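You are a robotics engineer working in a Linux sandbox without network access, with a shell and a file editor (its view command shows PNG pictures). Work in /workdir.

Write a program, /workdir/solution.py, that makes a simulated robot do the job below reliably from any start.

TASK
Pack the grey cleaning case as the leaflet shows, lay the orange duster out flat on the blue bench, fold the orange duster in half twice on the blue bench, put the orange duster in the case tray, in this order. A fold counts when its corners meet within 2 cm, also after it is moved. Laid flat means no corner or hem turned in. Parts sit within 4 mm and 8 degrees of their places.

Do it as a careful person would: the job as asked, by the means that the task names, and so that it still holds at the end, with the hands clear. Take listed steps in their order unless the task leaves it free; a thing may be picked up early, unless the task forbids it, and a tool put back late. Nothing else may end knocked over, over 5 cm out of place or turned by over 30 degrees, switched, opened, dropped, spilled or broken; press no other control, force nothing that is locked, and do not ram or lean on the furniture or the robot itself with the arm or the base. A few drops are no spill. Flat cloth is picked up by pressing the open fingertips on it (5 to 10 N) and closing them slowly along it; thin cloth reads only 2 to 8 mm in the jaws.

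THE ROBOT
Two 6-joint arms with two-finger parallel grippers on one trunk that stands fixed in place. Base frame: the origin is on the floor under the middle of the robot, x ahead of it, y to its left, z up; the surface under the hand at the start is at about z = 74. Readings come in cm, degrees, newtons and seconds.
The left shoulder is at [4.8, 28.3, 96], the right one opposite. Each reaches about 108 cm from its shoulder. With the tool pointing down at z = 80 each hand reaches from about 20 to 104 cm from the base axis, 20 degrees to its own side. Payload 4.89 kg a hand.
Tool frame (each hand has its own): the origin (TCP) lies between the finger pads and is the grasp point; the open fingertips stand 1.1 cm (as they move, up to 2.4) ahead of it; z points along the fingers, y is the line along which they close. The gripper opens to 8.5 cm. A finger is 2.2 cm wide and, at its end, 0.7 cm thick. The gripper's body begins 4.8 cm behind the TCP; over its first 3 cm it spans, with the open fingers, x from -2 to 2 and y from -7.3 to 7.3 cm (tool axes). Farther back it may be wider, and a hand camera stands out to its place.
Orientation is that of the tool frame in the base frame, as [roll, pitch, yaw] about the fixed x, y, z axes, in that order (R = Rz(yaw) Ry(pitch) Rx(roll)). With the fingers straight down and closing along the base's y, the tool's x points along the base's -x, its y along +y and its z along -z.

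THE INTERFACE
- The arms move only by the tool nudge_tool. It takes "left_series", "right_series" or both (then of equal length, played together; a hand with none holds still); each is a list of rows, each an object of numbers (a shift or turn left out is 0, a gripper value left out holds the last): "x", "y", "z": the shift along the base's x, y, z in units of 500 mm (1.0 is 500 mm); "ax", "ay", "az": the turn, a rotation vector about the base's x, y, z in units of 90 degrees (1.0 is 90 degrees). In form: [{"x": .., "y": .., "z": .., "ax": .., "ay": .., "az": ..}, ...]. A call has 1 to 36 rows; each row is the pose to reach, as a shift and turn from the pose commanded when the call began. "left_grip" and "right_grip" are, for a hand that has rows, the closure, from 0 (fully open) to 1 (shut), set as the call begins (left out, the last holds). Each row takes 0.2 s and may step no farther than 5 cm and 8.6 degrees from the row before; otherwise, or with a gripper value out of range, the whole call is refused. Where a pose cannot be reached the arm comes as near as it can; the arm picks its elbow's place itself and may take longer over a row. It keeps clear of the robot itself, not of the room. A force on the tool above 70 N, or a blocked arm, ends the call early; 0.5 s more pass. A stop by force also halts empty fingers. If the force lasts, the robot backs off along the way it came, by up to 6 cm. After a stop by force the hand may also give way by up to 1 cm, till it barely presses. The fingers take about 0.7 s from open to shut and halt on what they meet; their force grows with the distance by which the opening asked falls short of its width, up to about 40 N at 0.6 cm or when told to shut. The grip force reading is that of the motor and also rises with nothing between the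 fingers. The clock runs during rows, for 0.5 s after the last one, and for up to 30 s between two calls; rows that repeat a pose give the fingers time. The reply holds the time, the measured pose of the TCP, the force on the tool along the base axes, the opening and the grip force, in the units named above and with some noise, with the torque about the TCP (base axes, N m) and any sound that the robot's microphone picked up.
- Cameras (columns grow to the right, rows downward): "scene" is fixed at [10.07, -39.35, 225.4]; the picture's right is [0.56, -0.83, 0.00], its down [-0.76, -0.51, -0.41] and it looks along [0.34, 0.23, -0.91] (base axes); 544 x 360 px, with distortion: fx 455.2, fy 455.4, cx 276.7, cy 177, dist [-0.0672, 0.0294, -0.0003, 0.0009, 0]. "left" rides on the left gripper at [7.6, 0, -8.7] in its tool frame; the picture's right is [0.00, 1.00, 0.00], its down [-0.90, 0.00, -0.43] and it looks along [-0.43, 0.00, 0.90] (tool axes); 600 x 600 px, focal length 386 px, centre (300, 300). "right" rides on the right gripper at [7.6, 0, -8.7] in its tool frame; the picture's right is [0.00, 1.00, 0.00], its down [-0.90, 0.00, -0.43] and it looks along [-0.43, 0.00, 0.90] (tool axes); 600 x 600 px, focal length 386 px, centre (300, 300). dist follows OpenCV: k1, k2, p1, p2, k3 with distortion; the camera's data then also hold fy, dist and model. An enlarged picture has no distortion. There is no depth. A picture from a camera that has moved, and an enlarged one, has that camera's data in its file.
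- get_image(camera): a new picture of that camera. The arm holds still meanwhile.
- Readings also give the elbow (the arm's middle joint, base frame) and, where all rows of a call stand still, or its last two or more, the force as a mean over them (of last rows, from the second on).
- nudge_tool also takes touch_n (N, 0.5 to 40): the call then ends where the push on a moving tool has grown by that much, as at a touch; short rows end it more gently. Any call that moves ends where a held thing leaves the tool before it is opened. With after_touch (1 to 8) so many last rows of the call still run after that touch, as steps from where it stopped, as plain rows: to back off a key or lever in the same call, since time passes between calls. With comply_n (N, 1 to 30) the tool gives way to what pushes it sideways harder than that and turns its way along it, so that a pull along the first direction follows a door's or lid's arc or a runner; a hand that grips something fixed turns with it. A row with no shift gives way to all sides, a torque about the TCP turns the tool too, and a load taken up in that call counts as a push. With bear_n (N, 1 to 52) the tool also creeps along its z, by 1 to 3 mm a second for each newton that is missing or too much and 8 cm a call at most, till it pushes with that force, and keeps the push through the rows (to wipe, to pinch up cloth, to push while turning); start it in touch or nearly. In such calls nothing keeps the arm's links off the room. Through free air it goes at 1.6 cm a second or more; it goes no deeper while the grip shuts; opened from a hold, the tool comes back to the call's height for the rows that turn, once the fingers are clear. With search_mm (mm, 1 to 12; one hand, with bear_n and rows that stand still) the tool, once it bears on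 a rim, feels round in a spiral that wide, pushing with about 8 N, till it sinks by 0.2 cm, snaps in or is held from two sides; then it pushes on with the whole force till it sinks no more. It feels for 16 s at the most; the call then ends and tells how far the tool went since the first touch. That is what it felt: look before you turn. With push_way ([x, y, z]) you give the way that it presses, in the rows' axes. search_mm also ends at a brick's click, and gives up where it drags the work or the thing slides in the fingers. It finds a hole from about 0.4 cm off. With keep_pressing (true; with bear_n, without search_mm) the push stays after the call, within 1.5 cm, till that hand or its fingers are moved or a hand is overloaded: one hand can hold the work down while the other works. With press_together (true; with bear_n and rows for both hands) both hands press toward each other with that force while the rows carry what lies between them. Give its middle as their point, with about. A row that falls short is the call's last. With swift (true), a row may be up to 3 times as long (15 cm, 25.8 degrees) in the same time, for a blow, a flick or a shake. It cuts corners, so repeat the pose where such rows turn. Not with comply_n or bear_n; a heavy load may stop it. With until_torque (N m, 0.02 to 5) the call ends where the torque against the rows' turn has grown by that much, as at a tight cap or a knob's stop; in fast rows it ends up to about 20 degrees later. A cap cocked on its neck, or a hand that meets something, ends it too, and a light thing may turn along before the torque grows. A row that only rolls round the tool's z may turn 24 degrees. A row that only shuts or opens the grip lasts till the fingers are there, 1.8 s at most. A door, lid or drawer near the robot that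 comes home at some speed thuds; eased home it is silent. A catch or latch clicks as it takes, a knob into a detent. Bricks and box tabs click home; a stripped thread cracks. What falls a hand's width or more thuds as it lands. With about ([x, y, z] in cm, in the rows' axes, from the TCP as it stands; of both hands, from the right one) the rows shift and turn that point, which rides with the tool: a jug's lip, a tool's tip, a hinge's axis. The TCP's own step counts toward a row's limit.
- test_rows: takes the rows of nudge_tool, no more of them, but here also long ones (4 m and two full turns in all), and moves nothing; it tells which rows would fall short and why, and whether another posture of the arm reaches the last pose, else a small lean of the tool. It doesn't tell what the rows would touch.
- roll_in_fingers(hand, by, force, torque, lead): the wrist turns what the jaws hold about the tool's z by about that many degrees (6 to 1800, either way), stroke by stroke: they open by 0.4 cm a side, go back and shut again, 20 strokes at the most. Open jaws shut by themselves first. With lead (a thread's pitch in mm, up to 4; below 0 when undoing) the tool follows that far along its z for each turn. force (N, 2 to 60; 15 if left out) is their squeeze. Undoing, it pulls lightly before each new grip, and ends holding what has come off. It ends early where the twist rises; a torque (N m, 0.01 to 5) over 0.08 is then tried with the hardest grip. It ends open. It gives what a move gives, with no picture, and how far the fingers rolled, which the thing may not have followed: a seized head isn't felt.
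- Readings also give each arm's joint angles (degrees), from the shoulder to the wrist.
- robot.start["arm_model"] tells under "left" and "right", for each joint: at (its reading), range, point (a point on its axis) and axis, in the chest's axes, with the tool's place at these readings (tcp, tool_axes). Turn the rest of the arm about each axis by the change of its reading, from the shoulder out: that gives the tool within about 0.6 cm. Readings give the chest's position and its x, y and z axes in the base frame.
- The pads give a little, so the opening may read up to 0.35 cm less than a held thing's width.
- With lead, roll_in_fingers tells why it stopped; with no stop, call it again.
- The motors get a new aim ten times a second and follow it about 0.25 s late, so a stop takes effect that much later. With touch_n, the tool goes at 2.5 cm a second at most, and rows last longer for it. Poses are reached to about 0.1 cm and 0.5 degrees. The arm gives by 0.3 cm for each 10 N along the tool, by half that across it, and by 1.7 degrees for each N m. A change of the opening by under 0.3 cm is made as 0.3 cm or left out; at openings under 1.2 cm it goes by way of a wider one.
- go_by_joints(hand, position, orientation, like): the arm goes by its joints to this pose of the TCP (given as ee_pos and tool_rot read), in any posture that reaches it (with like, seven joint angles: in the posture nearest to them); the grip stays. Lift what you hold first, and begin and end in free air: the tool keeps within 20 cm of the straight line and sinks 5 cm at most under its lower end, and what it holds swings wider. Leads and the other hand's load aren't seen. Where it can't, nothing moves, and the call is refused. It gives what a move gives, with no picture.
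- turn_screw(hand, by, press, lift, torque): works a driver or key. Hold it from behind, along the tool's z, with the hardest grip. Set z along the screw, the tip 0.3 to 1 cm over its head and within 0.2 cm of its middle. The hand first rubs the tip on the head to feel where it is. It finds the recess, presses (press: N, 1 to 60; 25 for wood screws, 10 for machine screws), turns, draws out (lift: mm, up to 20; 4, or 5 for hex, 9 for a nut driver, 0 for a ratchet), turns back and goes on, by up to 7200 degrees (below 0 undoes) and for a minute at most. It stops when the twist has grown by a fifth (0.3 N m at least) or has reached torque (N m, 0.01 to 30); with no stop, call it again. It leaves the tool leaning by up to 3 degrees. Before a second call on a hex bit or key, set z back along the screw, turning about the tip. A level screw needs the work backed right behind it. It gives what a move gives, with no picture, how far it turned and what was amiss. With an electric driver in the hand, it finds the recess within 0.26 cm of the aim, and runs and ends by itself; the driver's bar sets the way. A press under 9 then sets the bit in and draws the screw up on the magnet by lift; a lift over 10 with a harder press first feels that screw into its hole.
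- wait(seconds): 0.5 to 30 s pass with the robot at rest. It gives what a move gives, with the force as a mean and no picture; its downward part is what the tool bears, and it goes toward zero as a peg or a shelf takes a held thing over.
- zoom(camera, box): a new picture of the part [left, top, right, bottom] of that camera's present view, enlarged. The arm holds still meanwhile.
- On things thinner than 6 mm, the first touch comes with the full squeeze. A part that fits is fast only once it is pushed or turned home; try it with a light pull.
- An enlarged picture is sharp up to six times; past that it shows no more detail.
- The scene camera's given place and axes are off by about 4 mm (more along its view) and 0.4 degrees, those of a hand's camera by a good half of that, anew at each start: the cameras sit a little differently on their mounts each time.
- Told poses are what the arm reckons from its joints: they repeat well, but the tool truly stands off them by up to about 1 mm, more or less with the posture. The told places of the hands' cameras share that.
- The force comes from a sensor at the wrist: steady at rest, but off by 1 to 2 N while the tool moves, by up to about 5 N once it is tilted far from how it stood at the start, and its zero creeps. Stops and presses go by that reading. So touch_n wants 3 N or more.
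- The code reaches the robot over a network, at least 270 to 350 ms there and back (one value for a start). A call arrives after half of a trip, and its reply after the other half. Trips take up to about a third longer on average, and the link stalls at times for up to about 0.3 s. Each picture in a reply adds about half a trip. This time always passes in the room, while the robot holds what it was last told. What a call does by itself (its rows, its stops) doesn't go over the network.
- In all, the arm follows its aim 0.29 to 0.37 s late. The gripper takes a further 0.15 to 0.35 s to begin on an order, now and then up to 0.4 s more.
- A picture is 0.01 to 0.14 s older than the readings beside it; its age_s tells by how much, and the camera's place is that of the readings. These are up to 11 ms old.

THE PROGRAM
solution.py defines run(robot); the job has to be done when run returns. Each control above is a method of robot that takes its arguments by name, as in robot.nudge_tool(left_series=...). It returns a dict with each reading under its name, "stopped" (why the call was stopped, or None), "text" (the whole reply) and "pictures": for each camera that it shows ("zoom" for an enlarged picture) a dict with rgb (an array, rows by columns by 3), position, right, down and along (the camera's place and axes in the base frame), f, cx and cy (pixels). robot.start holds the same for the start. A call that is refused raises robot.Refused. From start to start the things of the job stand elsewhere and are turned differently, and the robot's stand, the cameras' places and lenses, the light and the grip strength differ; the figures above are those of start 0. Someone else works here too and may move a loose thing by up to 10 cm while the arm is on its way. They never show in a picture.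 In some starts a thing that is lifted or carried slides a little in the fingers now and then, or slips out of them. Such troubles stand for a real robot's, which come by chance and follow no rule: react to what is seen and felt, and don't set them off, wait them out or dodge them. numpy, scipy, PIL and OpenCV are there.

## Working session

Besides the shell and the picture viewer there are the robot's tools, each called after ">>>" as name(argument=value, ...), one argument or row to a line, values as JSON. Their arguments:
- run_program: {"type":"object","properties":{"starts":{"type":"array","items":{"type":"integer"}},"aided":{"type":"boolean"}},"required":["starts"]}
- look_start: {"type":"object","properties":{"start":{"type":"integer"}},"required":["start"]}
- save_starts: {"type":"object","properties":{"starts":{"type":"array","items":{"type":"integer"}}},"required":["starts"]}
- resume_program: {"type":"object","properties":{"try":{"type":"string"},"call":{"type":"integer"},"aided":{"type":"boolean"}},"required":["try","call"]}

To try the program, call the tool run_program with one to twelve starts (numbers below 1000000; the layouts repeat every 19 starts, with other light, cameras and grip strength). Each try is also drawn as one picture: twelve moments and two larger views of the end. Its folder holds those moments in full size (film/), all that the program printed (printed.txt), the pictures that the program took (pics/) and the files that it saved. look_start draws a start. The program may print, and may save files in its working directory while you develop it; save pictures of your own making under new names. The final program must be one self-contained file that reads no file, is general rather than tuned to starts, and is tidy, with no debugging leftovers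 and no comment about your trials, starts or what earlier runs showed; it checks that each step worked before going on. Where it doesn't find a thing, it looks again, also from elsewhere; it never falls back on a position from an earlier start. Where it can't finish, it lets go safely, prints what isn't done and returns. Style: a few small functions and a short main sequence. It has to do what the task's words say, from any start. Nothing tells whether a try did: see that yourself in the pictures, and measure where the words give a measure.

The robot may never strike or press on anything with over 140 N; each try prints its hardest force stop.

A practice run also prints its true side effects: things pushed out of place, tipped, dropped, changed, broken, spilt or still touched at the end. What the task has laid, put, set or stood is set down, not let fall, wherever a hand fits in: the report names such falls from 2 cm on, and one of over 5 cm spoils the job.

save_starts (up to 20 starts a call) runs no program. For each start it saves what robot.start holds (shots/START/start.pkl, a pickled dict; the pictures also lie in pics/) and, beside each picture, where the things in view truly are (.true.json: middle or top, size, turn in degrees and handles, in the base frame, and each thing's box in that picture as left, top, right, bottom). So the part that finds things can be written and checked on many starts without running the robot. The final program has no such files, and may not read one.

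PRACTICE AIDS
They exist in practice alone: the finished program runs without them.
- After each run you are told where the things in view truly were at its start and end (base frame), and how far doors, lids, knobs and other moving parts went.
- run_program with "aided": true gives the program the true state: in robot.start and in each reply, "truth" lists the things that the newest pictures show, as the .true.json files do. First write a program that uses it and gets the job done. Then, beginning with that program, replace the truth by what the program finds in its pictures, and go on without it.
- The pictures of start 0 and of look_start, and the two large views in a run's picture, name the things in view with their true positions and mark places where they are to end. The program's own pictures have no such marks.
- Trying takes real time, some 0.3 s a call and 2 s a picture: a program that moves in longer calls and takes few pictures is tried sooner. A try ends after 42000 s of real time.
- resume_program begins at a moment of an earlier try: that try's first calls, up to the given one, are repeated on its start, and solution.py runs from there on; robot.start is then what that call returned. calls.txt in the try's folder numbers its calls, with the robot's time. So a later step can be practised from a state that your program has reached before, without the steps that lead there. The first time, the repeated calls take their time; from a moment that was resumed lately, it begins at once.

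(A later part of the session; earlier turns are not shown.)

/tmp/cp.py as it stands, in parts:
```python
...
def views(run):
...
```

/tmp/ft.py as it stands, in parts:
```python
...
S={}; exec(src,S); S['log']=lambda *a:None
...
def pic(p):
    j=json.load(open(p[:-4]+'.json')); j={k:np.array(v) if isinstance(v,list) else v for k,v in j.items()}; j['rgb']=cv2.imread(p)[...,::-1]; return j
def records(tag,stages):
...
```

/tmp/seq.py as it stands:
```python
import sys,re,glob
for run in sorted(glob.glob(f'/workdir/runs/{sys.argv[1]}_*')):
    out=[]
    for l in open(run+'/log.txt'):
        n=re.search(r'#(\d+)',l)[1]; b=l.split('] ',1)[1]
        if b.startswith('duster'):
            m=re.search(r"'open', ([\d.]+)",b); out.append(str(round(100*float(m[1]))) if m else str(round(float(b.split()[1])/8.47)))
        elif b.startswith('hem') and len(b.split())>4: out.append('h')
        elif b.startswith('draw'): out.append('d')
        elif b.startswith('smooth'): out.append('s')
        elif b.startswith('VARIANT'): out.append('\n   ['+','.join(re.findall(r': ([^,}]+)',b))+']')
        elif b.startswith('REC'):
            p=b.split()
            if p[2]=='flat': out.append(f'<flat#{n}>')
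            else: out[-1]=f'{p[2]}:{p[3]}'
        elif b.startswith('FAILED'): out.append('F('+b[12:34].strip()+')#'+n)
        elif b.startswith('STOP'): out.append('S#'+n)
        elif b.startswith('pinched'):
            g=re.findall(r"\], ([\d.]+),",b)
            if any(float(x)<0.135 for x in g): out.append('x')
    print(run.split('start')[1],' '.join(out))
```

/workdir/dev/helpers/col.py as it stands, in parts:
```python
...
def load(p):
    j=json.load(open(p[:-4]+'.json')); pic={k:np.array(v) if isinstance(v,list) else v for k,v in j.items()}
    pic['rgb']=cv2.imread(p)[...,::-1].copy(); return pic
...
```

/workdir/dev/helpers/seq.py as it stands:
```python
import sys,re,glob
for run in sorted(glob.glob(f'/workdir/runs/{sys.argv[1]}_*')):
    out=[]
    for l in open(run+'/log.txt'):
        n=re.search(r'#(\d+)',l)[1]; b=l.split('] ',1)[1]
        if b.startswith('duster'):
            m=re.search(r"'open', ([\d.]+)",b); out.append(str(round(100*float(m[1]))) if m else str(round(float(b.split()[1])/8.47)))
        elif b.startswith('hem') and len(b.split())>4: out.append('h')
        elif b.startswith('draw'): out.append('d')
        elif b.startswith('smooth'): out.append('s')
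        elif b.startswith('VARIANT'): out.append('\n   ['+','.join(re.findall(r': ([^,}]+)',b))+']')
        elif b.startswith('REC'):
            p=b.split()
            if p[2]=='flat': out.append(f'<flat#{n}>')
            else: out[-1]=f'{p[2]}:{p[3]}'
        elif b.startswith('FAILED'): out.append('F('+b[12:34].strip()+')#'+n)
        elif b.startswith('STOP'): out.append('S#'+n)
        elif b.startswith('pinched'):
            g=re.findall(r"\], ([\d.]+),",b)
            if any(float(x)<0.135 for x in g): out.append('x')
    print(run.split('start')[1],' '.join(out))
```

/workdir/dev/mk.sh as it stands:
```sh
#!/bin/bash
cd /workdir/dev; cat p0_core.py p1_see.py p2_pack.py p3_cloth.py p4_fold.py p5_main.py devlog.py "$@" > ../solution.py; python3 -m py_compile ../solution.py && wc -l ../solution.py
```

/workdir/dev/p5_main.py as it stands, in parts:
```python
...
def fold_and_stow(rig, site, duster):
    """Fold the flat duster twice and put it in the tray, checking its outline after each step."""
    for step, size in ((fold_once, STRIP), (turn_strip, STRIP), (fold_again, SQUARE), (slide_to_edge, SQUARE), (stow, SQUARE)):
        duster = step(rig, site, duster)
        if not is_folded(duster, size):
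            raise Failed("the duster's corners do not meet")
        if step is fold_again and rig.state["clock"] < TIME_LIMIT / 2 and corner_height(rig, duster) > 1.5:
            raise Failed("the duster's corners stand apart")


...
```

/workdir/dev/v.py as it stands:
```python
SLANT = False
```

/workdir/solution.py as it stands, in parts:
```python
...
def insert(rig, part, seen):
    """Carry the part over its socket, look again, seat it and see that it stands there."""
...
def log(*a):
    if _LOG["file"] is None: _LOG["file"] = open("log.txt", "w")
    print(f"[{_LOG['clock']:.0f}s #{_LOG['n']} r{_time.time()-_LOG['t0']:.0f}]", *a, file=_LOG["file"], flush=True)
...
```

```bash
cd /workdir; cat dev/helpers/ft.py | head -40; cat > /tmp/mock.py <<'E'
import sys; sys.path.insert(0,'/tmp')
from ft import *
import pickle
G={}; exec(open('/workdir/solution.py').read(),G)
G['log']=print
from scipy.spatial.transform import Rotation
start=pickle.load(open(sorted(glob.glob('/workdir/shots/*/start.pkl'))[0],'rb'))
class R:
    class Refused(Exception): pass
    def __init__(s): s.start=start; s.st=dict(start); s.pics=[]
    def nudge_tool(s,**k):
        st=dict(s.st); st['stopped']=None; st['text']=''
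        for h in ('left','right'):
            if h+'_series' in k:
                r=k[h+'_series'][-1]
                st[h+'_ee_pos']=list(np.array(st[h+'_ee_pos'])+50*np.array([r['x'],r['y'],r['z']]))
                st[h+'_tool_rot']=list((Rotation.from_rotvec(90*np.array([r['ax'],r['ay'],r['az']]),degrees=True)*Rotation.from_euler('xyz',st[h+'_tool_rot'],degrees=True)).as_euler('xyz',degrees=True))
                if h+'_grip' in k: st[h+'_finger_gap']=8.5*(1-k[h+'_grip'])
                st[h+'_force']=[0,0,k.get('bear_n',0)]
                print('  ',h,len(k[h+'_series']),np.round(st[h+'_ee_pos'],1),np.round(G['tool_angles'](h,Rotation.from_euler('xyz',st[h+'_tool_rot'],degrees=True))),round(st[h+'_finger_gap'],1),k.get('bear_n'))
        s.st=st; return st
    def zoom(s,**k): return {'pictures':{'zoom':s.pics.pop(0)}}
rob=R(); rig=G['Rig'](rob)
fr=np.array([[70,33,74.2],[41,33,74.2],[41,4,74.2],[70,4,74.2]])
d=G['Duster'](None,fr.mean(0),0,fr,fr)
for c,a in zip(G['corner_pairs'](d),(1.1,1.6)): G['smooth'](rig,c,d.centre,a)
for name,r,wide,zoom in records('077',['two']):
    if name not in('77','79'): continue
    run=f'077_start{name}'; V=cp.views(run)
    rig.mount['right']=np.array(eval(re.search(r'PACKED (\[.*?\]) (\[.*\])',open(f'/workdir/runs/{run}/log.txt').read())[2]))
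    rig.tint['right']=S['bench_tint'](pic([p for n,p,t in V if 'right' in p][4])['rgb'])
    rob.pics=[pic(p) for n,p,t in [v for v in V if v[0]>r['call']][:2]]
    print(G['corner_height'](rig,S['trace'](wide,74.2)[0]))
E
cd /tmp && python3 /tmp/mock.py
```

```text
import sys,json,glob,re,cv2,numpy as np
sys.path.insert(0,'/tmp'); import cp
src=''.join(open('/workdir/dev/'+f).read() for f in ('p0_core.py','p1_see.py','p2_pack.py','p3_cloth.py','p4_fold.py'))
S={}; exec(src,S); S['log']=lambda *a:None
np.set_printoptions(suppress=True,linewidth=220,precision=1)
def pic(p):
    j=json.load(open(p[:-4]+'.json')); j={k:np.array(v) if isinstance(v,list) else v for k,v in j.items()}; j['rgb']=cv2.imread(p)[...,::-1]; return j
def records(tag,stages):
  for run in sorted(glob.glob(f'/workdir/runs/{tag}_*')):
    try: rows=[json.loads(l) for l in open(run+'/cycles.jsonl')]
    except FileNotFoundError: continue
    V=cp.views(run.split('/')[-1])
    m=re.search(r'PACKED (\[.*?\]) (\[.*\])',open(run+'/log.txt').read()); mount=np.array(eval(m[2]))
    tint=S['bench_tint'](pic([p for n,p,t in V if 'right' in p][4])['rgb'])
    for r in rows:
        if r['stage'] in stages:
            wide=[p for n,p,t in V if n<=r['call'] and 'zoom' not in p][-1]; zoom=[p for n,p,t in V if n<=r['call']][-1]
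            yield run.split('start')[1],r,S['View'](pic(wide),tint,mount,[]),S['View'](pic(zoom),tint,mount,[])
if __name__=='__main__':
  for stage in sys.argv[2].split(','):
    out=[]
    for tag in sys.argv[1].split(','):
      for name,r,wide,zoom in records(tag,[stage]):
        d,whole=S['trace'](wide,74.2 if stage!='tray' else 74.6)
        f=S['frame_sides'](d)[:2]
        out.append((r['miss'],f"{stage} {tag} {name}.{r['cycle']} miss {r['miss']} frame {np.sort(f)} lacks {np.sort(S['lacks'](d))} area {d.area:.0f} fill {d.area/f.prod():.3f} top {r['top']-74:.1f}"))
    for _,l in sorted(out): print(l)
   left 23 [46.7 27.3 78.3] [-135.    0.   -0.] 3.2 None
   right 23 [46.7  9.7 78.3] [135.   0.   0.] 3.2 None
   left 8 [42.8 31.2 77. ] [-135.   -0.   -0.] 3.2 None
   right 8 [42.8  5.8 77. ] [135.  -0.   0.] 3.2 None
   left 4 [42.8 31.2 77. ] [-135.   -0.   -0.] 3.2 6
   right 4 [42.8  5.8 77. ] [135.  -0.   0.] 3.2 6
   left 3 [42.8 31.2 77. ] [-135.   -0.   -0.] 2.1 6
   right 3 [42.8  5.8 77. ] [135.  -0.   0.] 2.1 6
   left 3 [42.4 31.6 77. ] [-135.   -0.   -0.] 3.2 6
   right 3 [42.4  5.4 77. ] [135.  -0.   0.] 3.2 6
   left 4 [42.4 31.6 85. ] [-135.   -0.   -0.] 3.2 None
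   right 4 [42.4  5.4 85. ] [135.  -0.   0.] 3.2 None
   left 17 [64.3 27.3 78.3] [-45.  -0.   0.] 3.2 None
   right 17 [64.3  9.7 78.3] [45. -0.  0.] 3.2 None
   left 8 [68.2 31.2 77. ] [-45.  -0.   0.] 3.2 None
   right 8 [68.2  5.8 77. ] [45. -0.  0.] 3.2 None
   left 4 [68.2 31.2 77. ] [-45.   0.   0.] 3.2 6
   right 4 [68.2  5.8 77. ] [45.  0.  0.] 3.2 6
   left 3 [68.2 31.2 77. ] [-45.   0.   0.] 1.6 6
   right 3 [68.2  5.8 77. ] [45.  0.  0.] 1.6 6
   left 3 [68.7 31.7 77. ] [-45.   0.   0.] 3.2 6
   right 3 [68.7  5.3 77. ] [45.  0.  0.] 3.2 6
   left 4 [68.7 31.7 85. ] [-45.  -0.   0.] 3.2 None
   right 4 [68.7  5.3 85. ] [45. -0.  0.] 3.2 None
   right 7 [57.   9.2 91. ] [45. 10.  0.] 3.2 None
   right 9 [49.2  1.4 85. ] [45. 32.  0.] 3.2 None
   left 6 [68.7 31.7 99. ] [-45.  -0.   0.] 3.2 None
   right 6 [45.8 -2.  99. ] [45. 32.  0.] 3.2 None
corner height 1.58
1.5783336727842818
   right 7 [62.3  3.6 91. ] [45. 10.  0.] 3.2 None
   right 9 [54.5 -4.2 85. ] [45. 32.  0.] 3.2 None
   right 6 [51.1 -7.6 99. ] [45. 32.  0.] 3.2 None
corner height 0.59
0.5926211220480109
```

```bash
cd /tmp && python3 sl.py 077 | cut -c1-200
```

```text
78 miss 0.8 [1.0] top z 0.4 setback 0.5 bot 0.6 | par,prot [[0.59, -0.21], [0.75, -0.1], [2.22, 0.81]] h [0.62, 0.61]
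79 miss 0.5 [0.6] top z 0.5 setback 0.6 bot 0.4 | par,prot [[0.59, -0.3], [0.73, -0.18], [2.19, 0.69]] h [0.62, 0.59]
76 miss 0.7 [0.7] top z 0.7 setback 0.7 bot 0.5 | par,prot [[0.59, -0.13], [0.74, 0.0], [2.23, 0.99]] h [0.68, 0.66]
84 miss 0.7 [0.7] top z 0.8 setback 0.6 bot 0.6 | par,prot [[0.6, -0.09], [0.74, 0.03], [2.25, 1.46]] h [0.94, 0.95]
85 miss 0.9 [1.2] top z 0.8 setback 0.7 bot 1.2 | par,prot [[0.59, -0.09], [0.74, 0.06], [2.22, 1.49]] h [0.97, 0.96]
86 miss 0.9 [1.0] top z 0.8 setback 1.2 bot 0.7 | par,prot [[0.59, -0.3], [0.73, -0.13], [2.18, 0.94]] h [0.77, 0.73]
83 miss 0.9 [1.2] top z 0.9 setback 0.9 bot 0.7 | par,prot [[0.61, -0.1], [0.76, 0.13], [2.31, 1.44]] h [0.91, 0.84]
80 miss 1.1 [0.8] top z 1.2 setback 1.1 bot 1.2 | par,prot [[0.58, -0.4], [0.72, -0.15], [2.25, 1.97]] h [1.42, 1.38]
81 miss 1.3 [1.7] top z 1.4 setback 1.0 bot 0.5 | par,prot [[0.61, -0.28], [0.75, 0.04], [2.35, 2.5]] h [1.6, 1.54]
87 miss 1.3 [2.1] top z 1.4 setback 0.6 bot 0.5 | par,prot [[0.6, 0.19], [0.78, 0.62], [2.41, 3.2]] h [1.67, 1.59]
82 miss 2.0 [2.0] top z 1.5 setback 0.8 bot 1.4 | par,prot [[0.61, 0.17], [0.75, 0.42], [2.35, 3.04]] h [1.64, 1.64]
77 miss 2.0 [2.2] top z 1.6 setback 1.2 bot 0.6 | par,prot [[0.61, 0.05], [0.76, 0.37], [2.35, 2.87]] h [1.63, 1.58]
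```

```bash
cd /workdir/dev; sed -i 's/corner_height(rig, duster) > 1.5/corner_height(rig, duster) > 1.4/' p5_main.py; ./mk.sh wrap.py v.py
```

```text
1730 ../solution.py
```

>>> run_program(
  starts=[88,89,90,91,92,93,94,95,96,97,98,99],
  aided=true,
)

```text
start 88: the program ran to its end; ended at 715 s after 277 calls; force stops 0; side effects: none; picture: runs/078_start88/film.png
truly, at the start (base frame, cm): contact cleaner can middle [47.6, 28.6, 80.2], turned -111.0 degrees; swab tube middle [51.7, -6.5, 78.4], turned -96.0 degrees; polish jar middle [45.8, 35.6, 76.7], turned -15.0 degrees; dusting brush middle [54.3, 17.8, 74.8], turned -72.0 degrees; spirit bottle middle [45.6, 21.8, 78.1], turned -71.0 degrees; dial oil vial middle [47.2, -2.9, 77.9], turned -64.0 degrees; orange duster middle [66.0, 17.6, 76.0], its own corners [[61.3, 14.5, 74.1], [70.3, 9.8, 74.1], [62.1, 13.2, 79.9], [66.9, 32.0, 74.2]], 22% lying open; blue bench top [74.8, -8.5, 74.0], turned -90.0 degrees; case tray top [54.7, -39.0, 74.4], turned -90.0 degrees; grey cleaning case middle [58.3, -39.0, 75.8], turned -90.0 degrees
truly, at the end (base frame, cm): contact cleaner can middle [68.7, -28.7, 80.8], turned -125.0 degrees; swab tube middle [68.6, -33.3, 79.0], turned -96.0 degrees; polish jar middle [68.6, -37.6, 77.4], turned 105.0 degrees; dusting brush middle [68.7, -41.7, 80.7], turned -90.0 degrees; spirit bottle middle [68.7, -45.2, 78.7], turned -70.0 degrees; dial oil vial middle [68.7, -48.9, 78.5], turned -62.0 degrees; orange duster middle [53.7, -36.7, 74.8], its own corners [[47.3, -29.3, 75.0], [47.2, -29.9, 75.3], [47.4, -29.2, 74.5], [47.2, -29.2, 74.7]], 26% lying open; blue bench top [74.8, -8.5, 74.0], turned -90.0 degrees; case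 tray top [54.7, -38.4, 74.4], turned -90.0 degrees; grey cleaning case middle [58.3, -38.4, 75.8], turned -90.0 degrees
Done: the case is packed and the folded duster lies in its tray.

start 89: the program ran to its end; ended at 3697 s after 1444 calls; force stops 0; side effects: none; picture: runs/078_start89/film.png
truly, at the start (base frame, cm): contact cleaner can middle [58.9, 35.0, 80.2], turned 18.0 degrees; swab tube middle [56.2, 27.0, 78.4], turned 159.0 degrees; polish jar middle [45.7, 19.7, 76.7], turned -148.0 degrees; dusting brush middle [51.7, 16.0, 74.8], turned -84.0 degrees; spirit bottle middle [56.1, -7.3, 78.1], turned 90.0 degrees; dial oil vial middle [57.7, 18.1, 77.9], turned -113.0 degrees; orange duster middle [73.0, 18.7, 75.9], its own corners [[67.6, 18.4, 74.1], [73.0, 9.3, 74.1], [84.5, 14.0, 74.1], [77.0, 29.7, 74.1]], 29% lying open; blue bench top [74.8, -8.5, 74.0], turned -90.0 degrees; case tray top [54.7, -39.0, 74.4], turned -90.0 degrees; grey cleaning case middle [58.3, -39.0, 75.8], turned -90.0 degrees; leaflet middle [92.5, -40.6, 87.3], turned -78.0 degrees
truly, at the end (base frame, cm): contact cleaner can middle [68.7, -29.4, 80.8], turned 3.0 degrees; swab tube middle [68.6, -33.9, 79.0], turned -81.0 degrees; polish jar middle [68.6, -38.3, 77.4], turned -73.0 degrees; dusting brush middle [68.5, -42.3, 80.7], turned -90.0 degrees; spirit bottle middle [68.6, -45.9, 78.7], turned 91.0 degrees; dial oil vial middle [68.5, -49.5, 78.5], turned -114.0 degrees; orange duster middle [53.5, -37.2, 74.9], its own corners [[47.0, -29.9, 75.2], [47.1, -29.8, 75.1], [47.1, -29.6, 74.5], [46.9, -30.9, 75.4]], 26% lying open; blue bench top [74.8, -8.5, 74.0], turned -90.0 degrees; case tray top [54.7, -39.0, 74.4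], turned -90.0 degrees; grey cleaning case middle [58.3, -39.0, 75.8], turned -90.0 degrees; leaflet middle [92.5, -40.6, 87.3], turned -78.0 degrees
Done: the case is packed and the folded duster lies in its tray.

start 90: the program ran to its end; ended at 925 s after 365 calls; force stops 0; side effects: none; picture: runs/078_start90/film.png
truly, at the start (base frame, cm): contact cleaner can middle [49.3, 48.2, 80.2], turned -158.0 degrees; swab tube middle [67.3, 49.8, 78.4], turned -167.0 degrees; polish jar middle [62.4, 11.7, 76.7], turned -97.0 degrees; dusting brush middle [52.0, 28.0, 74.8], turned -68.0 degrees; spirit bottle middle [52.0, 39.6, 78.1], turned 96.0 degrees; dial oil vial middle [50.6, 10.1, 77.9], turned -62.0 degrees; orange duster middle [72.6, 30.1, 76.0], its own corners [[68.3, 30.0, 74.1], [73.7, 21.3, 74.1], [67.2, 27.1, 75.9], [76.0, 45.6, 74.7]], 21% lying open; blue bench top [79.8, 1.5, 74.0], turned -90.0 degrees; case tray top [59.7, -29.0, 74.4], turned -90.0 degrees; grey cleaning case middle [63.3, -29.0, 75.8], turned -90.0 degrees
truly, at the end (base frame, cm): contact cleaner can middle [73.7, -19.4, 80.8], turned -128.0 degrees; swab tube middle [73.7, -24.1, 79.0], turned -168.0 degrees; polish jar middle [73.6, -28.3, 77.4], turned -101.0 degrees; dusting brush middle [73.6, -32.4, 80.7], turned -90.0 degrees; spirit bottle middle [73.7, -35.9, 78.7], turned 99.0 degrees; dial oil vial middle [73.6, -39.5, 78.5], turned -62.0 degrees; orange duster middle [58.0, -27.4, 74.8], its own corners [[52.1, -19.5, 75.3], [52.2, -20.5, 75.2], [52.0, -19.4, 74.5], [52.0, -19.6, 74.9]], 26% lying open; blue bench top [79.8, 1.5, 74.0], turned -90.0 degrees; case tray top [59.7, -29.0, 74.4], turned -90.0 degrees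; grey cleaning case middle [63.3, -29.0, 75.8], turned -90.0 degrees
Done: the case is packed and the folded duster lies in its tray.

start 91: the program ran to its end; ended at 764 s after 312 calls; force stops 0; side effects: none; picture: runs/078_start91/film.png
truly, at the start (base frame, cm): contact cleaner can middle [67.4, -4.0, 80.2], turned 37.0 degrees; swab tube middle [68.7, 8.8, 78.4], turned 114.0 degrees; polish jar middle [58.1, 38.5, 76.7], turned 47.0 degrees; dusting brush middle [56.8, 18.7, 74.8], turned -98.0 degrees; spirit bottle middle [69.2, 31.4, 78.1], turned -158.0 degrees; dial oil vial middle [67.0, 13.5, 77.9], turned -61.0 degrees; orange duster middle [81.1, 23.1, 75.9], its own corners [[77.1, 23.9, 74.1], [84.1, 16.5, 74.1], [77.0, 20.4, 79.8], [84.5, 35.8, 74.5]], 23% lying open; blue bench top [84.8, -8.5, 74.0], turned -90.0 degrees; case tray top [64.7, -39.0, 74.4], turned -90.0 degrees; grey cleaning case middle [68.3, -39.0, 75.8], turned -90.0 degrees; leaflet middle [105.2, -46.0, 87.3], turned -86.0 degrees
truly, at the end (base frame, cm): contact cleaner can middle [78.6, -29.4, 80.8], turned 36.0 degrees; swab tube middle [78.7, -34.0, 79.0], turned 114.0 degrees; polish jar middle [78.6, -38.4, 77.4], turned 57.0 degrees; dusting brush middle [78.7, -42.3, 80.7], turned -90.0 degrees; spirit bottle middle [78.7, -45.9, 78.7], turned -158.0 degrees; dial oil vial middle [78.6, -49.5, 78.5], turned -56.0 degrees; orange duster middle [63.3, -37.8, 74.9], its own corners [[56.7, -30.8, 75.2], [57.1, -30.1, 75.4], [57.1, -30.0, 75.9], [56.8, -31.5, 74.5]], 26% lying open; blue bench top [84.8, -8.5, 74.0], turned -90.0 degrees; case tray top [64.7, -39.0, 74.4], turned -90.0 degrees; grey cleaning case middle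 [68.3, -39.0, 75.8], turned -90.0 degrees
Done: the case is packed and the folded duster lies in its tray.

start 92: the program ran to its end; ended at 584 s after 269 calls; force stops 0; side effects: none; picture: runs/078_start92/film.png
truly, at the start (base frame, cm): contact cleaner can middle [47.0, 17.6, 80.2], turned -126.0 degrees; swab tube middle [42.4, 31.3, 78.4], turned -38.0 degrees; polish jar middle [47.7, 49.7, 76.7], turned 61.0 degrees; dusting brush middle [37.3, 23.2, 74.8], turned -93.0 degrees; spirit bottle middle [54.5, 20.9, 78.1], turned -146.0 degrees; dial oil vial middle [48.5, 11.4, 77.9], turned -106.0 degrees; orange duster middle [64.5, 37.4, 76.0], its own corners [[60.5, 36.3, 74.1], [66.4, 30.5, 74.1], [59.4, 32.9, 77.5], [70.7, 48.1, 74.1]], 21% lying open; blue bench top [69.8, 1.5, 74.0], turned -90.0 degrees; case tray top [49.7, -29.0, 74.4], turned -90.0 degrees; grey cleaning case middle [53.3, -29.0, 75.8], turned -90.0 degrees; leaflet middle [82.8, -28.5, 87.3], turned -92.0 degrees
truly, at the end (base frame, cm): contact cleaner can middle [63.5, -19.3, 80.8], turned -97.0 degrees; swab tube middle [63.6, -24.0, 79.0], turned 22.0 degrees; polish jar middle [63.6, -28.3, 77.4], turned 53.0 degrees; dusting brush middle [58.1, -21.2, 76.4], turned -4.0 degrees; spirit bottle middle [54.5, 20.9, 78.1], turned -146.0 degrees; dial oil vial middle [48.5, 11.4, 77.9], turned -106.0 degrees; orange duster middle [64.5, 37.4, 76.0], its own corners [[60.5, 36.3, 74.1], [66.4, 30.5, 74.1], [59.4, 32.9, 77.5], [70.7, 48.1, 74.1]], 21% lying open; blue bench top [69.8, 1.5, 74.0], turned -90.0 degrees; case tray top [49.6, -29.0, 74.4], turned -90.0 degrees; grey cleaning case middle [53.2, -29.0, 75.8], turned -90.0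 degrees; leaflet middle [82.8, -28.5, 87.3], turned -92.0 degrees
Not done: the dusting brush is not packed.

start 93: the program ran to its end; ended at 1334 s after 512 calls; force stops 0; side effects: none; picture: runs/078_start93/film.png
truly, at the start (base frame, cm): contact cleaner can middle [51.4, 42.6, 80.2], turned 162.0 degrees; swab tube middle [37.9, 1.3, 78.4], turned -147.0 degrees; polish jar middle [46.6, 19.4, 76.7], turned -84.0 degrees; dusting brush middle [54.4, 27.5, 74.8], turned -80.0 degrees; spirit bottle middle [44.6, 4.9, 78.1], turned 101.0 degrees; dial oil vial middle [54.9, 9.5, 77.9], turned -126.0 degrees; orange duster middle [67.5, 29.3, 76.2], its own corners [[62.0, 29.3, 74.1], [65.4, 18.4, 74.7], [67.1, 25.5, 83.3], [72.6, 41.9, 74.4]], 25% lying open; blue bench top [69.8, -3.5, 74.0], turned -90.0 degrees; case tray top [49.7, -34.0, 74.4], turned -90.0 degrees; grey cleaning case middle [53.3, -34.0, 75.8], turned -90.0 degrees; leaflet middle [89.5, -29.0, 87.3], turned -79.0 degrees
truly, at the end (base frame, cm): contact cleaner can middle [63.6, -24.4, 80.8], turned 177.0 degrees; swab tube middle [63.6, -29.0, 79.0], turned -132.0 degrees; polish jar middle [63.5, -33.3, 77.4], turned -69.0 degrees; dusting brush middle [63.6, -37.3, 80.7], turned -90.0 degrees; spirit bottle middle [63.6, -40.9, 78.7], turned 101.0 degrees; dial oil vial middle [63.6, -44.6, 78.5], turned -125.0 degrees; orange duster middle [49.1, -31.7, 74.8], its own corners [[41.6, -25.7, 74.9], [41.8, -25.3, 74.7], [41.9, -25.2, 74.6], [42.0, -25.4, 74.5]], 27% lying open; blue bench top [69.8, -3.5, 74.0], turned -90.0 degrees; case tray top [49.7, -34.0, 74.4], turned -90.0 degrees; grey cleaning case middle [53.3, -34.0, 75.8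], turned -90.0 degrees
Done: the case is packed and the folded duster lies in its tray.

start 94: the program ran to its end; ended at 2282 s after 880 calls; force stops 0; side effects: none; picture: runs/078_start94/film.png
truly, at the start (base frame, cm): contact cleaner can middle [43.2, 17.2, 80.2], turned 118.0 degrees; swab tube middle [55.5, -3.7, 78.4], turned 75.0 degrees; polish jar middle [41.9, 35.9, 76.7], turned -101.0 degrees; dusting brush middle [50.9, 19.4, 74.8], turned -103.0 degrees; spirit bottle middle [57.9, 43.1, 78.1], turned -32.0 degrees; dial oil vial middle [37.3, 9.4, 77.9], turned -91.0 degrees; orange duster middle [63.3, 24.7, 75.8], its own corners [[58.3, 23.8, 74.1], [63.0, 14.6, 74.1], [57.4, 20.9, 77.7], [69.8, 35.4, 74.2]], 22% lying open; blue bench top [69.8, -8.5, 74.0], turned -90.0 degrees; case tray top [49.7, -39.0, 74.4], turned -90.0 degrees; grey cleaning case middle [53.3, -39.0, 75.8], turned -90.0 degrees; leaflet middle [84.7, -38.5, 87.3], turned -87.0 degrees
truly, at the end (base frame, cm): contact cleaner can middle [63.7, -29.4, 80.8], turned 177.0 degrees; swab tube middle [63.6, -34.0, 79.0], turned 74.0 degrees; polish jar middle [63.6, -38.3, 77.4], turned -21.0 degrees; dusting brush middle [63.5, -42.2, 80.7], turned -90.0 degrees; spirit bottle middle [63.7, -45.9, 78.7], turned -32.0 degrees; dial oil vial middle [63.7, -49.5, 78.5], turned -91.0 degrees; orange duster middle [48.5, -36.5, 74.9], its own corners [[41.6, -29.5, 74.5], [41.5, -29.8, 74.9], [41.6, -29.5, 75.1], [41.5, -30.4, 75.3]], 27% lying open; blue bench top [69.8, -8.5, 74.0], turned -90.0 degrees; case tray top [49.7, -39.0, 74.4], turned -90.0 degrees; grey cleaning case middle [53.3, -39.0, 75.8], turned -90.0 degrees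; leaflet middle [84.7, -38.5, 87.3], turned -87.0 degrees
Done: the case is packed and the folded duster lies in its tray.

start 95: the program ran to its end; ended at 1221 s after 484 calls; force stops 1, the hardest at 70 N; side effects: none; picture: runs/078_start95/film.png
truly, at the start (base frame, cm): contact cleaner can middle [36.7, 38.3, 80.2], turned 99.0 degrees; swab tube middle [36.3, 12.9, 78.4], turned 127.0 degrees; polish jar middle [40.7, -2.4, 76.7], turned -133.0 degrees; dusting brush middle [48.4, 22.5, 74.8], turned -128.0 degrees; spirit bottle middle [43.9, 13.0, 78.1], turned -72.0 degrees; dial oil vial middle [49.8, -7.9, 77.9], turned -105.0 degrees; orange duster middle [60.5, 20.9, 75.8], its own corners [[56.3, 20.9, 74.1], [57.4, 9.4, 74.7], [54.6, 17.8, 76.2], [69.0, 28.7, 74.1]], 22% lying open; blue bench top [69.8, -13.5, 74.0], turned -90.0 degrees; case tray top [49.7, -44.0, 74.4], turned -90.0 degrees; grey cleaning case middle [53.3, -44.0, 75.8], turned -90.0 degrees; leaflet middle [87.8, -42.9, 87.3], turned -101.0 degrees
truly, at the end (base frame, cm): contact cleaner can middle [63.3, -44.7, 80.8], turned -154.0 degrees; swab tube middle [62.7, -49.3, 79.0], turned 161.0 degrees; polish jar middle [62.1, -53.5, 77.3], turned -122.0 degrees; dusting brush middle [61.3, -57.5, 80.7], turned 82.0 degrees; spirit bottle middle [61.1, -61.1, 78.7], turned -88.0 degrees; dial oil vial middle [63.1, -55.9, 81.5], turned -77.0 degrees; orange duster middle [47.5, -51.1, 74.8], its own corners [[42.1, -42.9, 75.2], [42.4, -42.8, 74.5], [42.4, -42.5, 74.8], [42.0, -42.8, 75.0]], 27% lying open; blue bench top [69.8, -13.5, 74.0], turned -90.0 degrees; case tray top [48.3, -52.5, 74.4], turned -98.0 degrees; grey cleaning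 case middle [51.8, -53.0, 75.8], turned -98.0 degrees
Done: the case is packed and the folded duster lies in its tray.

start 96: the program ran to its end; ended at 1082 s after 419 calls; force stops 0; side effects: none; picture: runs/078_start96/film.png
truly, at the start (base frame, cm): contact cleaner can middle [49.5, 24.0, 80.2], turned -93.0 degrees; swab tube middle [60.4, 14.9, 78.4], turned -42.0 degrees; polish jar middle [41.0, 25.6, 76.7], turned 8.0 degrees; dusting brush middle [50.6, 35.9, 74.8], turned -91.0 degrees; spirit bottle middle [42.7, 39.6, 78.1], turned -165.0 degrees; dial oil vial middle [40.6, 17.8, 77.9], turned -119.0 degrees; orange duster middle [66.6, 31.3, 76.0], its own corners [[61.9, 30.1, 74.1], [69.9, 23.9, 74.1], [62.1, 25.6, 79.4], [71.8, 44.1, 74.3]], 24% lying open; blue bench top [69.8, 1.5, 74.0], turned -90.0 degrees; case tray top [49.7, -29.0, 74.4], turned -90.0 degrees; grey cleaning case middle [53.3, -29.0, 75.8], turned -90.0 degrees; leaflet middle [86.7, -23.3, 87.3], turned -72.0 degrees
truly, at the end (base frame, cm): contact cleaner can middle [63.7, -19.4, 80.8], turned -123.0 degrees; swab tube middle [63.7, -24.0, 79.0], turned -42.0 degrees; polish jar middle [63.6, -28.3, 77.4], turned 9.0 degrees; dusting brush middle [63.6, -32.3, 80.7], turned -90.0 degrees; spirit bottle middle [63.6, -36.0, 78.7], turned -30.0 degrees; dial oil vial middle [63.6, -39.5, 78.5], turned -121.0 degrees; orange duster middle [48.5, -27.3, 74.8], its own corners [[42.5, -20.0, 75.4], [42.4, -19.9, 75.8], [42.6, -20.1, 75.8], [42.5, -20.2, 75.2]], 26% lying open; blue bench top [69.8, 1.5, 74.0], turned -90.0 degrees; case tray top [49.7, -29.0, 74.4], turned -90.0 degrees; grey cleaning case middle [53.3, -29.0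, 75.8], turned -90.0 degrees; leaflet middle [86.7, -23.3, 87.3], turned -72.0 degrees
Done: the case is packed and the folded duster lies in its tray.

start 97: the program ran to its end; ended at 1859 s after 727 calls; force stops 0; side effects: none; picture: runs/078_start97/film.png
truly, at the start (base frame, cm): contact cleaner can middle [41.8, 33.7, 80.2], turned -60.0 degrees; swab tube middle [52.1, 53.0, 78.4], turned 15.0 degrees; polish jar middle [61.9, 11.4, 76.7], turned 29.0 degrees; dusting brush middle [47.6, 27.3, 74.8], turned -87.0 degrees; spirit bottle middle [54.4, 41.4, 78.1], turned -16.0 degrees; dial oil vial middle [40.9, 16.1, 77.9], turned -107.0 degrees; orange duster middle [67.4, 33.2, 76.5], its own corners [[62.6, 30.2, 74.1], [68.0, 20.8, 74.1], [62.4, 31.6, 79.4], [72.1, 44.1, 74.1]], 20% lying open; blue bench top [69.8, 1.5, 74.0], turned -90.0 degrees; case tray top [49.7, -29.0, 74.4], turned -90.0 degrees; grey cleaning case middle [53.3, -29.0, 75.8], turned -90.0 degrees
truly, at the end (base frame, cm): contact cleaner can middle [63.6, -19.3, 80.8], turned -103.0 degrees; swab tube middle [63.6, -23.9, 79.0], turned 90.0 degrees; polish jar middle [63.5, -28.3, 77.4], turned 30.0 degrees; dusting brush middle [63.6, -32.4, 80.7], turned -90.0 degrees; spirit bottle middle [63.6, -35.9, 78.7], turned -16.0 degrees; dial oil vial middle [63.6, -39.6, 78.5], turned -107.0 degrees; orange duster middle [49.1, -26.9, 74.8], its own corners [[42.2, -20.0, 74.9], [42.0, -20.4, 74.5], [41.9, -20.5, 75.1], [41.9, -20.2, 74.9]], 26% lying open; blue bench top [69.8, 1.5, 74.0], turned -90.0 degrees; case tray top [49.7, -29.0, 74.4], turned -90.0 degrees; grey cleaning case middle [53.3, -29.0, 75.8], turned -90.0 degrees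; leaflet middle [85.0, -32.8, 87.3], turned -89.0 degrees
Done: the case is packed and the folded duster lies in its tray.

start 98: the program ran to its end; ended at 720 s after 286 calls; force stops 0; side effects: none; picture: runs/078_start98/film.png
truly, at the start (base frame, cm): contact cleaner can middle [49.1, 33.6, 80.2], turned -89.0 degrees; swab tube middle [44.9, 0.9, 78.4], turned 133.0 degrees; polish jar middle [57.0, 7.4, 76.7], turned 74.0 degrees; dusting brush middle [56.8, 24.8, 74.8], turned -117.0 degrees; spirit bottle middle [50.3, 40.6, 78.1], turned 8.0 degrees; dial oil vial middle [51.6, 16.1, 77.9], turned -91.0 degrees; orange duster middle [69.6, 23.5, 76.1], its own corners [[65.3, 21.3, 74.1], [71.4, 15.5, 74.1], [63.8, 23.5, 74.7], [72.0, 34.8, 74.1]], 23% lying open; blue bench top [74.8, -3.5, 74.0], turned -90.0 degrees; case tray top [54.7, -34.0, 74.4], turned -90.0 degrees; grey cleaning case middle [58.3, -34.0, 75.8], turned -90.0 degrees; leaflet middle [87.1, -39.0, 87.3], turned -87.0 degrees
truly, at the end (base frame, cm): contact cleaner can middle [68.7, -23.7, 80.8], turned 46.0 degrees; swab tube middle [68.7, -28.3, 79.0], turned 133.0 degrees; polish jar middle [68.8, -32.7, 77.4], turned 75.0 degrees; dusting brush middle [68.7, -36.7, 80.7], turned -90.0 degrees; spirit bottle middle [68.7, -40.3, 78.7], turned 10.0 degrees; dial oil vial middle [68.7, -43.9, 78.5], turned -90.0 degrees; orange duster middle [53.7, -32.1, 74.8], its own corners [[47.3, -24.2, 74.9], [47.6, -24.8, 75.6], [47.4, -25.3, 74.5], [47.1, -24.7, 74.7]], 27% lying open; blue bench top [74.8, -3.5, 74.0], turned -90.0 degrees; case tray top [54.7, -33.4, 74.4], turned -90.0 degrees; grey cleaning case middle [58.3, -33.4,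 75.8], turned -90.0 degrees; leaflet middle [87.1, -39.0, 87.3], turned -87.0 degrees
Done: the case is packed and the folded duster lies in its tray.

start 99: the program ran to its end; ended at 1080 s after 422 calls; force stops 0; side effects: none; picture: runs/078_start99/film.png
truly, at the start (base frame, cm): contact cleaner can middle [41.2, 48.8, 80.2], turned 16.0 degrees; swab tube middle [57.1, 14.3, 78.4], turned 71.0 degrees; polish jar middle [53.2, 8.3, 76.7], turned 114.0 degrees; dusting brush middle [52.2, 35.9, 74.8], turned -76.0 degrees; spirit bottle middle [44.1, 38.8, 78.1], turned 20.0 degrees; dial oil vial middle [54.1, 27.3, 77.9], turned -90.0 degrees; orange duster middle [65.6, 38.1, 76.1], its own corners [[61.2, 39.3, 74.1], [64.4, 28.3, 74.1], [59.3, 35.7, 76.6], [73.4, 48.2, 74.5]], 20% lying open; blue bench top [69.8, 1.5, 74.0], turned -90.0 degrees; case tray top [49.7, -29.0, 74.4], turned -90.0 degrees; leaflet middle [79.4, -28.3, 87.3], turned -91.0 degrees; grey cleaning case middle [53.3, -29.0, 75.8], turned -90.0 degrees
truly, at the end (base frame, cm): contact cleaner can middle [63.7, -18.6, 80.8], turned 34.0 degrees; swab tube middle [63.6, -23.3, 79.0], turned 72.0 degrees; polish jar middle [63.7, -27.7, 77.4], turned 114.0 degrees; dusting brush middle [63.8, -31.7, 80.7], turned -90.0 degrees; spirit bottle middle [63.8, -35.2, 78.7], turned 20.0 degrees; dial oil vial middle [63.8, -38.9, 78.5], turned 12.0 degrees; orange duster middle [48.6, -25.7, 74.8], its own corners [[41.7, -19.2, 75.8], [41.5, -19.4, 74.5], [41.5, -18.9, 74.5], [41.8, -18.8, 75.3]], 27% lying open; blue bench top [69.8, 1.5, 74.0], turned -90.0 degrees; case tray top [49.8, -28.4, 74.4], turned -90.0 degrees; grey cleaning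 case middle [53.4, -28.4, 75.8], turned -90.0 degrees; leaflet middle [79.7, -28.4, 87.3], turned -92.0 degrees
Done: the case is packed and the folded duster lies in its tray.
```

```bash
cd /workdir; python3 dev/helpers/seq.py 078 | cut -c1-1300
```

```text
88 
   [] 22 d 32 d 53 h 92 h 80 99 s 98 <flat#202> one:1.0 turned:1.1 two:1.2 slid:1.4 tray:1.1
89 
   [] 29 d 43 h 49 h 67 h 86 h 80 h 74 97 s 98 <flat#254> one:0.7 turned:1.2 two:1.3 F(duster's corners stand)#304 
   [] 26 d 48 h 47 h 44 h 70 h 70 91 h F(hands do not get to th)#389 91 h 78 100 s 98 h 89 h 76 100 s 99 <flat#494> one:0.5 turned:0.5 two:1.8 F(duster's corners stand)#546 
   [] 27 d x 30 d 42 h x 39 h 33 d 42 h x x x F(fingers did not pick u)#632 41 h d 43 h 44 h 40 h d 38 h 73 h 62 h 93 h 79 97 h 81 98 h 80 h 77 98 h 81 98 h 79 97 s 96 h 80 97 s 97 h 80 d 42 h x x 72 h 78 97 s 98 h 81 98 s 99 h 80 99 s 99 h 85 h 77 99 s 98 h 80 100 s 99 h 83 h 78 98 s 98 d 46 h 71 h 77 99 s 99 <flat#1363> one:2.1 turned:2.1 two:1.4 slid:1.8 tray:1.6
90 S#50 F(swab tube did not get)#50 F(left hand missed the d)#101 S#111 F(dusting brush did not)#111 S#164 F(spirit bottle did not)#164 
   [] 21 d 32 d 48 h 47 h 76 h 81 98 s 100 <flat#290> one:0.8 turned:0.8 two:1.2 slid:1.5 tray:1.3
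91 S#54 F(polish jar did not get)#54 S#149 F(dial oil vial did not)#149 
   [] 23 d 47 h x 74 h 81 100 s 98 <flat#238> one:1.0 turned:1.0 two:2.1 slid:2.6 tray:2.1
92 F(left hand missed the p)#53 S#76 F(polish jar did not get)#76 S#117 F(dusting brush did not)#117
93 F(left hand missed the d)#83 
   [] 25 d 33 d 44 h 68 h 57 h x 43 h 30 d 45 h 38 h S#264 x x x F(fingers did not pick u)#274 39 h 43 d x 52 h 44 h 82 h 76 98 s 96 h 85 h 79 100 s 100 <flat#434> one:0.8 turned:0.8 two:0.6 slid:0.9 tray:0.7
94 S#57 F(polish jar did not get)#57 S#85 F(dusting brush slipped)#85 
   [] 22 d 43 h x 46 h 39 h 34 d 39 h 35 d 37 h 53 h 51 h 89 h 77 98 s 99 <flat#337> one:1.0 turned:1.8 two:3.0 F(duster's corners stand)#387 
   [] 27 d 43 h 92 h 80 98 s 99 <flat#458> one:1.2 turned:1.7 two:2.7 F(duster's corners stand)#508 
   [] 27 d 44 h 36 h 50 h 48 h 44 h 32 d 46 h 42 h 32 d 46 h 56 h 77 h 74 95 s 95 h 83 h 80 98 s 98 <flat#789> one:1.1 turned:1.0 two:0.9 27 slid:1.3 tray:1.2
95 S#71 F(dusting brush did not)#71 S#124 F(dial oil vial did not)#124 S#134 F(right hand missed the)#150 F(right hand missed the)#164 F(right hand missed the)#178 S#179 S#193 F(dial oil vial did not)#193 S#234 F(dial oil vial did not)#234 S#257 
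   [] 22 d 35 d 57 h 48 h 83 h 86 h 79 89 h 78 h 72 100 s 100 <flat#406> one:0.9 turned:0.9 two:0.7 slid:1.1 tray:0.8
96 S#71 F(dusting brush did not)#71 
   [] 24 d 30 d 56 h 61 h 92 h 84 99 s 100 h x x x F(fingers did not pick u)#241 83 h 81 98 s 98 h x x 80 h 82 98 s 98 <flat#344> one:0.4 turned:0.5 two:0.9 slid:0.9 tray:0.7
97 
   [] 20 d 42 h x 37 d x 56 h 58 h 84 h 77 98 s 98 <flat#260> one:0.4 turned:0.4! F(duster's corners do no)#286 
   [] 52 51 h 46 h 49 h 49 h 51 d 51 h x 84 h 85 h 81 98 h 84 h 78 100 s 99 <flat#474> one:1.2 turned:1.0! F(duster's corners do no)#500 
   [] 52 51 h 50 h 50 h 52 h 51 d x 52 h 45 h 81 h 81 99 s 99 <flat#651> one:0.9 turned:0.7 two:0.9 slid:1.5 tray:0.6
98 
   [] 23 d 36 h x x 62 h 77 h 93 s 97 <flat#211> one:0.5 turned:1.2 two:1.3 slid:1.2 tray:1.2
99 
   [] 20 d 35 d 42 h 43 h 60 h 64 h 83 h 84 h 84 h 68 88 h 81 h 77 100 s 99 <flat#342> one:0.5 turned:0.7 two:1.0 slid:1.6 tray:1.3
```

```bash
cd /workdir; grep -v "find \(contact\|swab\|polish\|spirit\|dial\)" runs/078_start92/log.txt | cut -c1-200 | sed -n 1,140p
```

```text
[3s #2 r4] find case [  0.92  54.   -29.     0.  ]
[19s #10 r19] calibration [  0.016  -0.146   0.077  -0.004   0.101   0.027  53.424 -28.96   -0.177] 0.01509531932015149 -0.01034128374566081 725
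[26s #14 r26] find case [  0.97  53.6  -29.     0.  ]
[26s #14 r28] find dusting brush 0.68 [37.2 22.8 74.8 -0.1 -1.   0. ]
[26s #14 r29] grasp right (60, 0)
[33s #16 r34] close look contact cleaner can 0.98 [46.97 17.65 80.22  0.  ] []
[42s #19 r40] gripped 4.49 31.7
[49s #22 r49] case [ 53.38 -28.95  -0.17] 0.24 [53.3, -29.0, 75.8]
[54s #24 r54] lowered contact cleaner can [ 0.03 -0.01  0.05] [0.1, 0.6, 0.3]
[63s #28 r61] seated contact cleaner can 0.85
[66s #31 r67] find case [  0.88  53.6  -29.     0.  ]
[66s #31 r68] find dusting brush 0.73 [37.3 23.  74.8 -0.1 -1.   0. ]
[66s #31 r68] grasp right (30, 0)
[72s #33 r73] close look swab tube 0.96 [42.47 31.39 78.4   0.  ] []
[80s #36 r81] gripped 2.67 31.7
[87s #39 r90] case [ 53.38 -28.94  -0.31] 0.23 [53.3, -29.0, 75.8]
[93s #41 r95] lowered swab tube [0.03 0.04 0.04] [0.1, 0.9, 1.0]
[101s #45 r102] seated swab tube 0.99
[104s #48 r106] find case [  0.84  53.6  -29.     0.  ]
[104s #48 r107] find dusting brush 0.69 [37.2 23.3 74.8 -0.1 -1.   0. ]
[104s #48 r107] grasp right None
[110s #50 r112] close look polish jar 0.99 [47.6  49.43 76.75  0.  ] []
[118s #53 r117] gripped 0.0 26.3
[118s #53 r117] FAILED: the left hand missed the polish jar 0.0 8.51
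[124s #57 r123] find case [  0.84  53.6  -29.     0.  ]
[124s #57 r124] find dusting brush 0.71 [37.3 23.1 74.8 -0.1 -1.   0. ]
[124s #57 r124] grasp right None
[130s #59 r129] close look polish jar 0.99 [52.75 51.13 76.75  0.  ] []
[138s #62 r135] gripped 4.16 31.5
[156s #70 r153] find case [  0.85  53.6  -29.     0.  ]
[156s #70 r153] find dusting brush 0.69 [37.3 22.9 74.8 -0.1 -1.   0. ]
[156s #70 r154] grasp right (90, 0)
[164s #72 r159] close look polish jar 0.97 [54.27 -4.87 76.75  0.  ] []
[172s #75 r165] gripped 4.16 31.8
[174s #76 r166] STOP stopped in row 5 (right hand): the held thing left the tool
[174s #76 r166] FAILED: the polish jar did not get where it was carried 8.51 0.0
[180s #80 r173] find case [  0.87  53.6  -29.     0.  ]
[180s #80 r174] find dusting brush 0.29 [37.2 23.7 74.8 -0.1 -1.   0. ]
[192s #85 r184] grasp right (90, 0)
[197s #87 r191] close look polish jar 0.97 [54.68 -6.65 76.75  0.  ] []
[206s #90 r197] gripped 4.12 31.7
[211s #93 r204] case [ 53.41 -28.95  -0.19] 0.2 [53.3, -29.0, 75.8]
[216s #95 r209] lowered polish jar [0.1  0.   0.06] [0.0, 0.5, 1.0]
[225s #99 r216] seated polish jar 0.38
[228s #102 r220] find case [  0.84  53.6  -29.     0.  ]
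[228s #102 r221] find dusting brush 0.70 [37.3 22.9 74.8 -0.1 -1.   0. ]
[228s #102 r221] grasp left (-93.00000000000001, 2.5)
[235s #104 r226] close look dusting brush 0.85 [ 37.09  23.2   74.8  -92.63] [np.float64(0.55)]
[243s #107 r232] gripped 1.19 32.4
[259s #112 r249] gripped 1.19 31.6
[272s #117 r263] STOP stopped in row 4 (right hand): the held thing left the tool
[272s #117 r263] FAILED: the dusting brush did not get where it was carried 3.2 0.0
[278s #121 r269] find case [  0.83  53.6  -29.     0.  ]
[278s #121 r270] find dusting brush 0.43 [ 61.2 -22.1  74.8   0.7  -0.7   0. ]
[288s #126 r279] find dusting brush 0.53 [ 59.  -21.3  77.9   0.    1.    0. ]
[288s #126 r279] grasp left None
[302s #133 r290] find case [  0.83  53.6  -29.     0.  ]
[302s #133 r291] find dusting brush 0.39 [ 61.5 -23.1  74.8   0.8  -0.6   0. ]
[307s #136 r296] find case [  0.84  53.6  -29.     0.  ]
[307s #136 r298] find dusting brush 0.48 [ 60.1 -33.8  74.8  -0.   -1.    0. ]
[320s #141 r309] find dusting brush 0.00 None
[320s #141 r309] grasp left None
[333s #148 r323] find case [  0.82  53.6  -29.     0.  ]
[333s #148 r323] find dusting brush 0.42 [ 61.2 -22.2  74.8   0.7  -0.7   0. ]
[338s #151 r328] find case [  0.84  53.6  -29.     0.  ]
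[338s #151 r330] find dusting brush 0.49 [ 60.2 -32.7  74.8  -0.   -1.    0. ]
[351s #156 r342] find dusting brush 0.51 [ 58.4 -21.7  78.2   0.    1.   -0. ]
[351s #156 r342] grasp left None
[364s #163 r353] find case [  0.81  53.6  -29.     0.  ]
[364s #163 r354] find dusting brush 0.53 [ 59.9 -21.9  74.8  -0.    1.    0. ]
[374s #168 r362] find dusting brush 0.52 [ 58.9 -21.4  77.9   0.    1.    0. ]
[374s #168 r362] grasp left None
[388s #175 r374] find case [  0.82  53.6  -29.     0.  ]
[388s #175 r375] find dusting brush 0.52 [ 60.  -21.9  74.8   0.    1.    0. ]
[398s #180 r383] find dusting brush 0.52 [ 58.9 -21.4  77.9   0.    1.    0. ]
[398s #180 r383] grasp left None
[411s #187 r395] find case [  0.82  53.6  -29.     0.  ]
[411s #187 r396] find dusting brush 0.40 [ 60.7 -21.9  74.8   0.7  -0.7   0. ]
[416s #190 r401] find case [  0.83  53.6  -29.     0.  ]
[416s #190 r403] find dusting brush 0.49 [ 60.1 -32.7  74.8  -0.   -1.    0. ]
[429s #195 r414] find dusting brush 0.57 [ 59.1 -21.4  76.9  -0.    1.    0.1]
[429s #195 r414] grasp left None
[443s #202 r428] find case [  0.82  53.6  -29.     0.  ]
[443s #202 r428] find dusting brush 0.40 [ 60.7 -22.4  74.8   0.8  -0.6   0. ]
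[448s #205 r433] find case [  0.84  53.6  -29.     0.  ]
[448s #205 r435] find dusting brush 0.44 [ 59.8 -28.   74.8   0.   -1.    0. ]
[461s #210 r447] find dusting brush 0.56 [ 58.9 -21.6  78.1   0.    1.    0. ]
[461s #210 r447] grasp left None
[474s #217 r459] find case [  0.82  53.6  -29.     0.  ]
[474s #217 r459] find dusting brush 0.54 [ 60.1 -21.9  74.8   0.    1.    0. ]
[484s #222 r468] find dusting brush 0.52 [ 58.9 -21.4  77.5   0.    1.    0. ]
[484s #222 r468] grasp left None
[497s #229 r480] find case [  0.82  53.6  -29.     0.  ]
[497s #229 r480] find dusting brush 0.41 [ 61.1 -22.7  74.8   0.8  -0.6   0. ]
[503s #232 r486] find case [  0.84  53.6  -29.     0.  ]
[503s #232 r487] find dusting brush 0.47 [ 60.  -33.   74.8  -0.   -1.    0. ]
[516s #237 r499] find dusting brush 0.42 [ 58.9 -21.6  79.   -0.1   1.   -0.2]
[516s #237 r499] grasp left None
[529s #244 r510] find case [  0.82  53.6  -29.     0.  ]
[529s #244 r510] find dusting brush 0.53 [ 59.9 -21.9  74.8   0.1   1.    0. ]
[539s #249 r519] find dusting brush 0.52 [ 58.9 -21.4  77.8  -0.    1.    0. ]
[539s #249 r519] grasp left None
[553s #256 r531] find case [  0.82  53.6  -29.     0.  ]
[553s #256 r532] find dusting brush 0.40 [ 61.3 -22.9  74.8   0.8  -0.6   0. ]
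[558s #259 r537] find case [  0.83  53.6  -29.     0.  ]
[558s #259 r539] find dusting brush 0.52 [ 59.9 -33.8  74.8  -0.   -1.    0. ]
[572s #264 r551] find dusting brush 0.00 None
[572s #264 r551] grasp left None
[583s #269 r561] END
```

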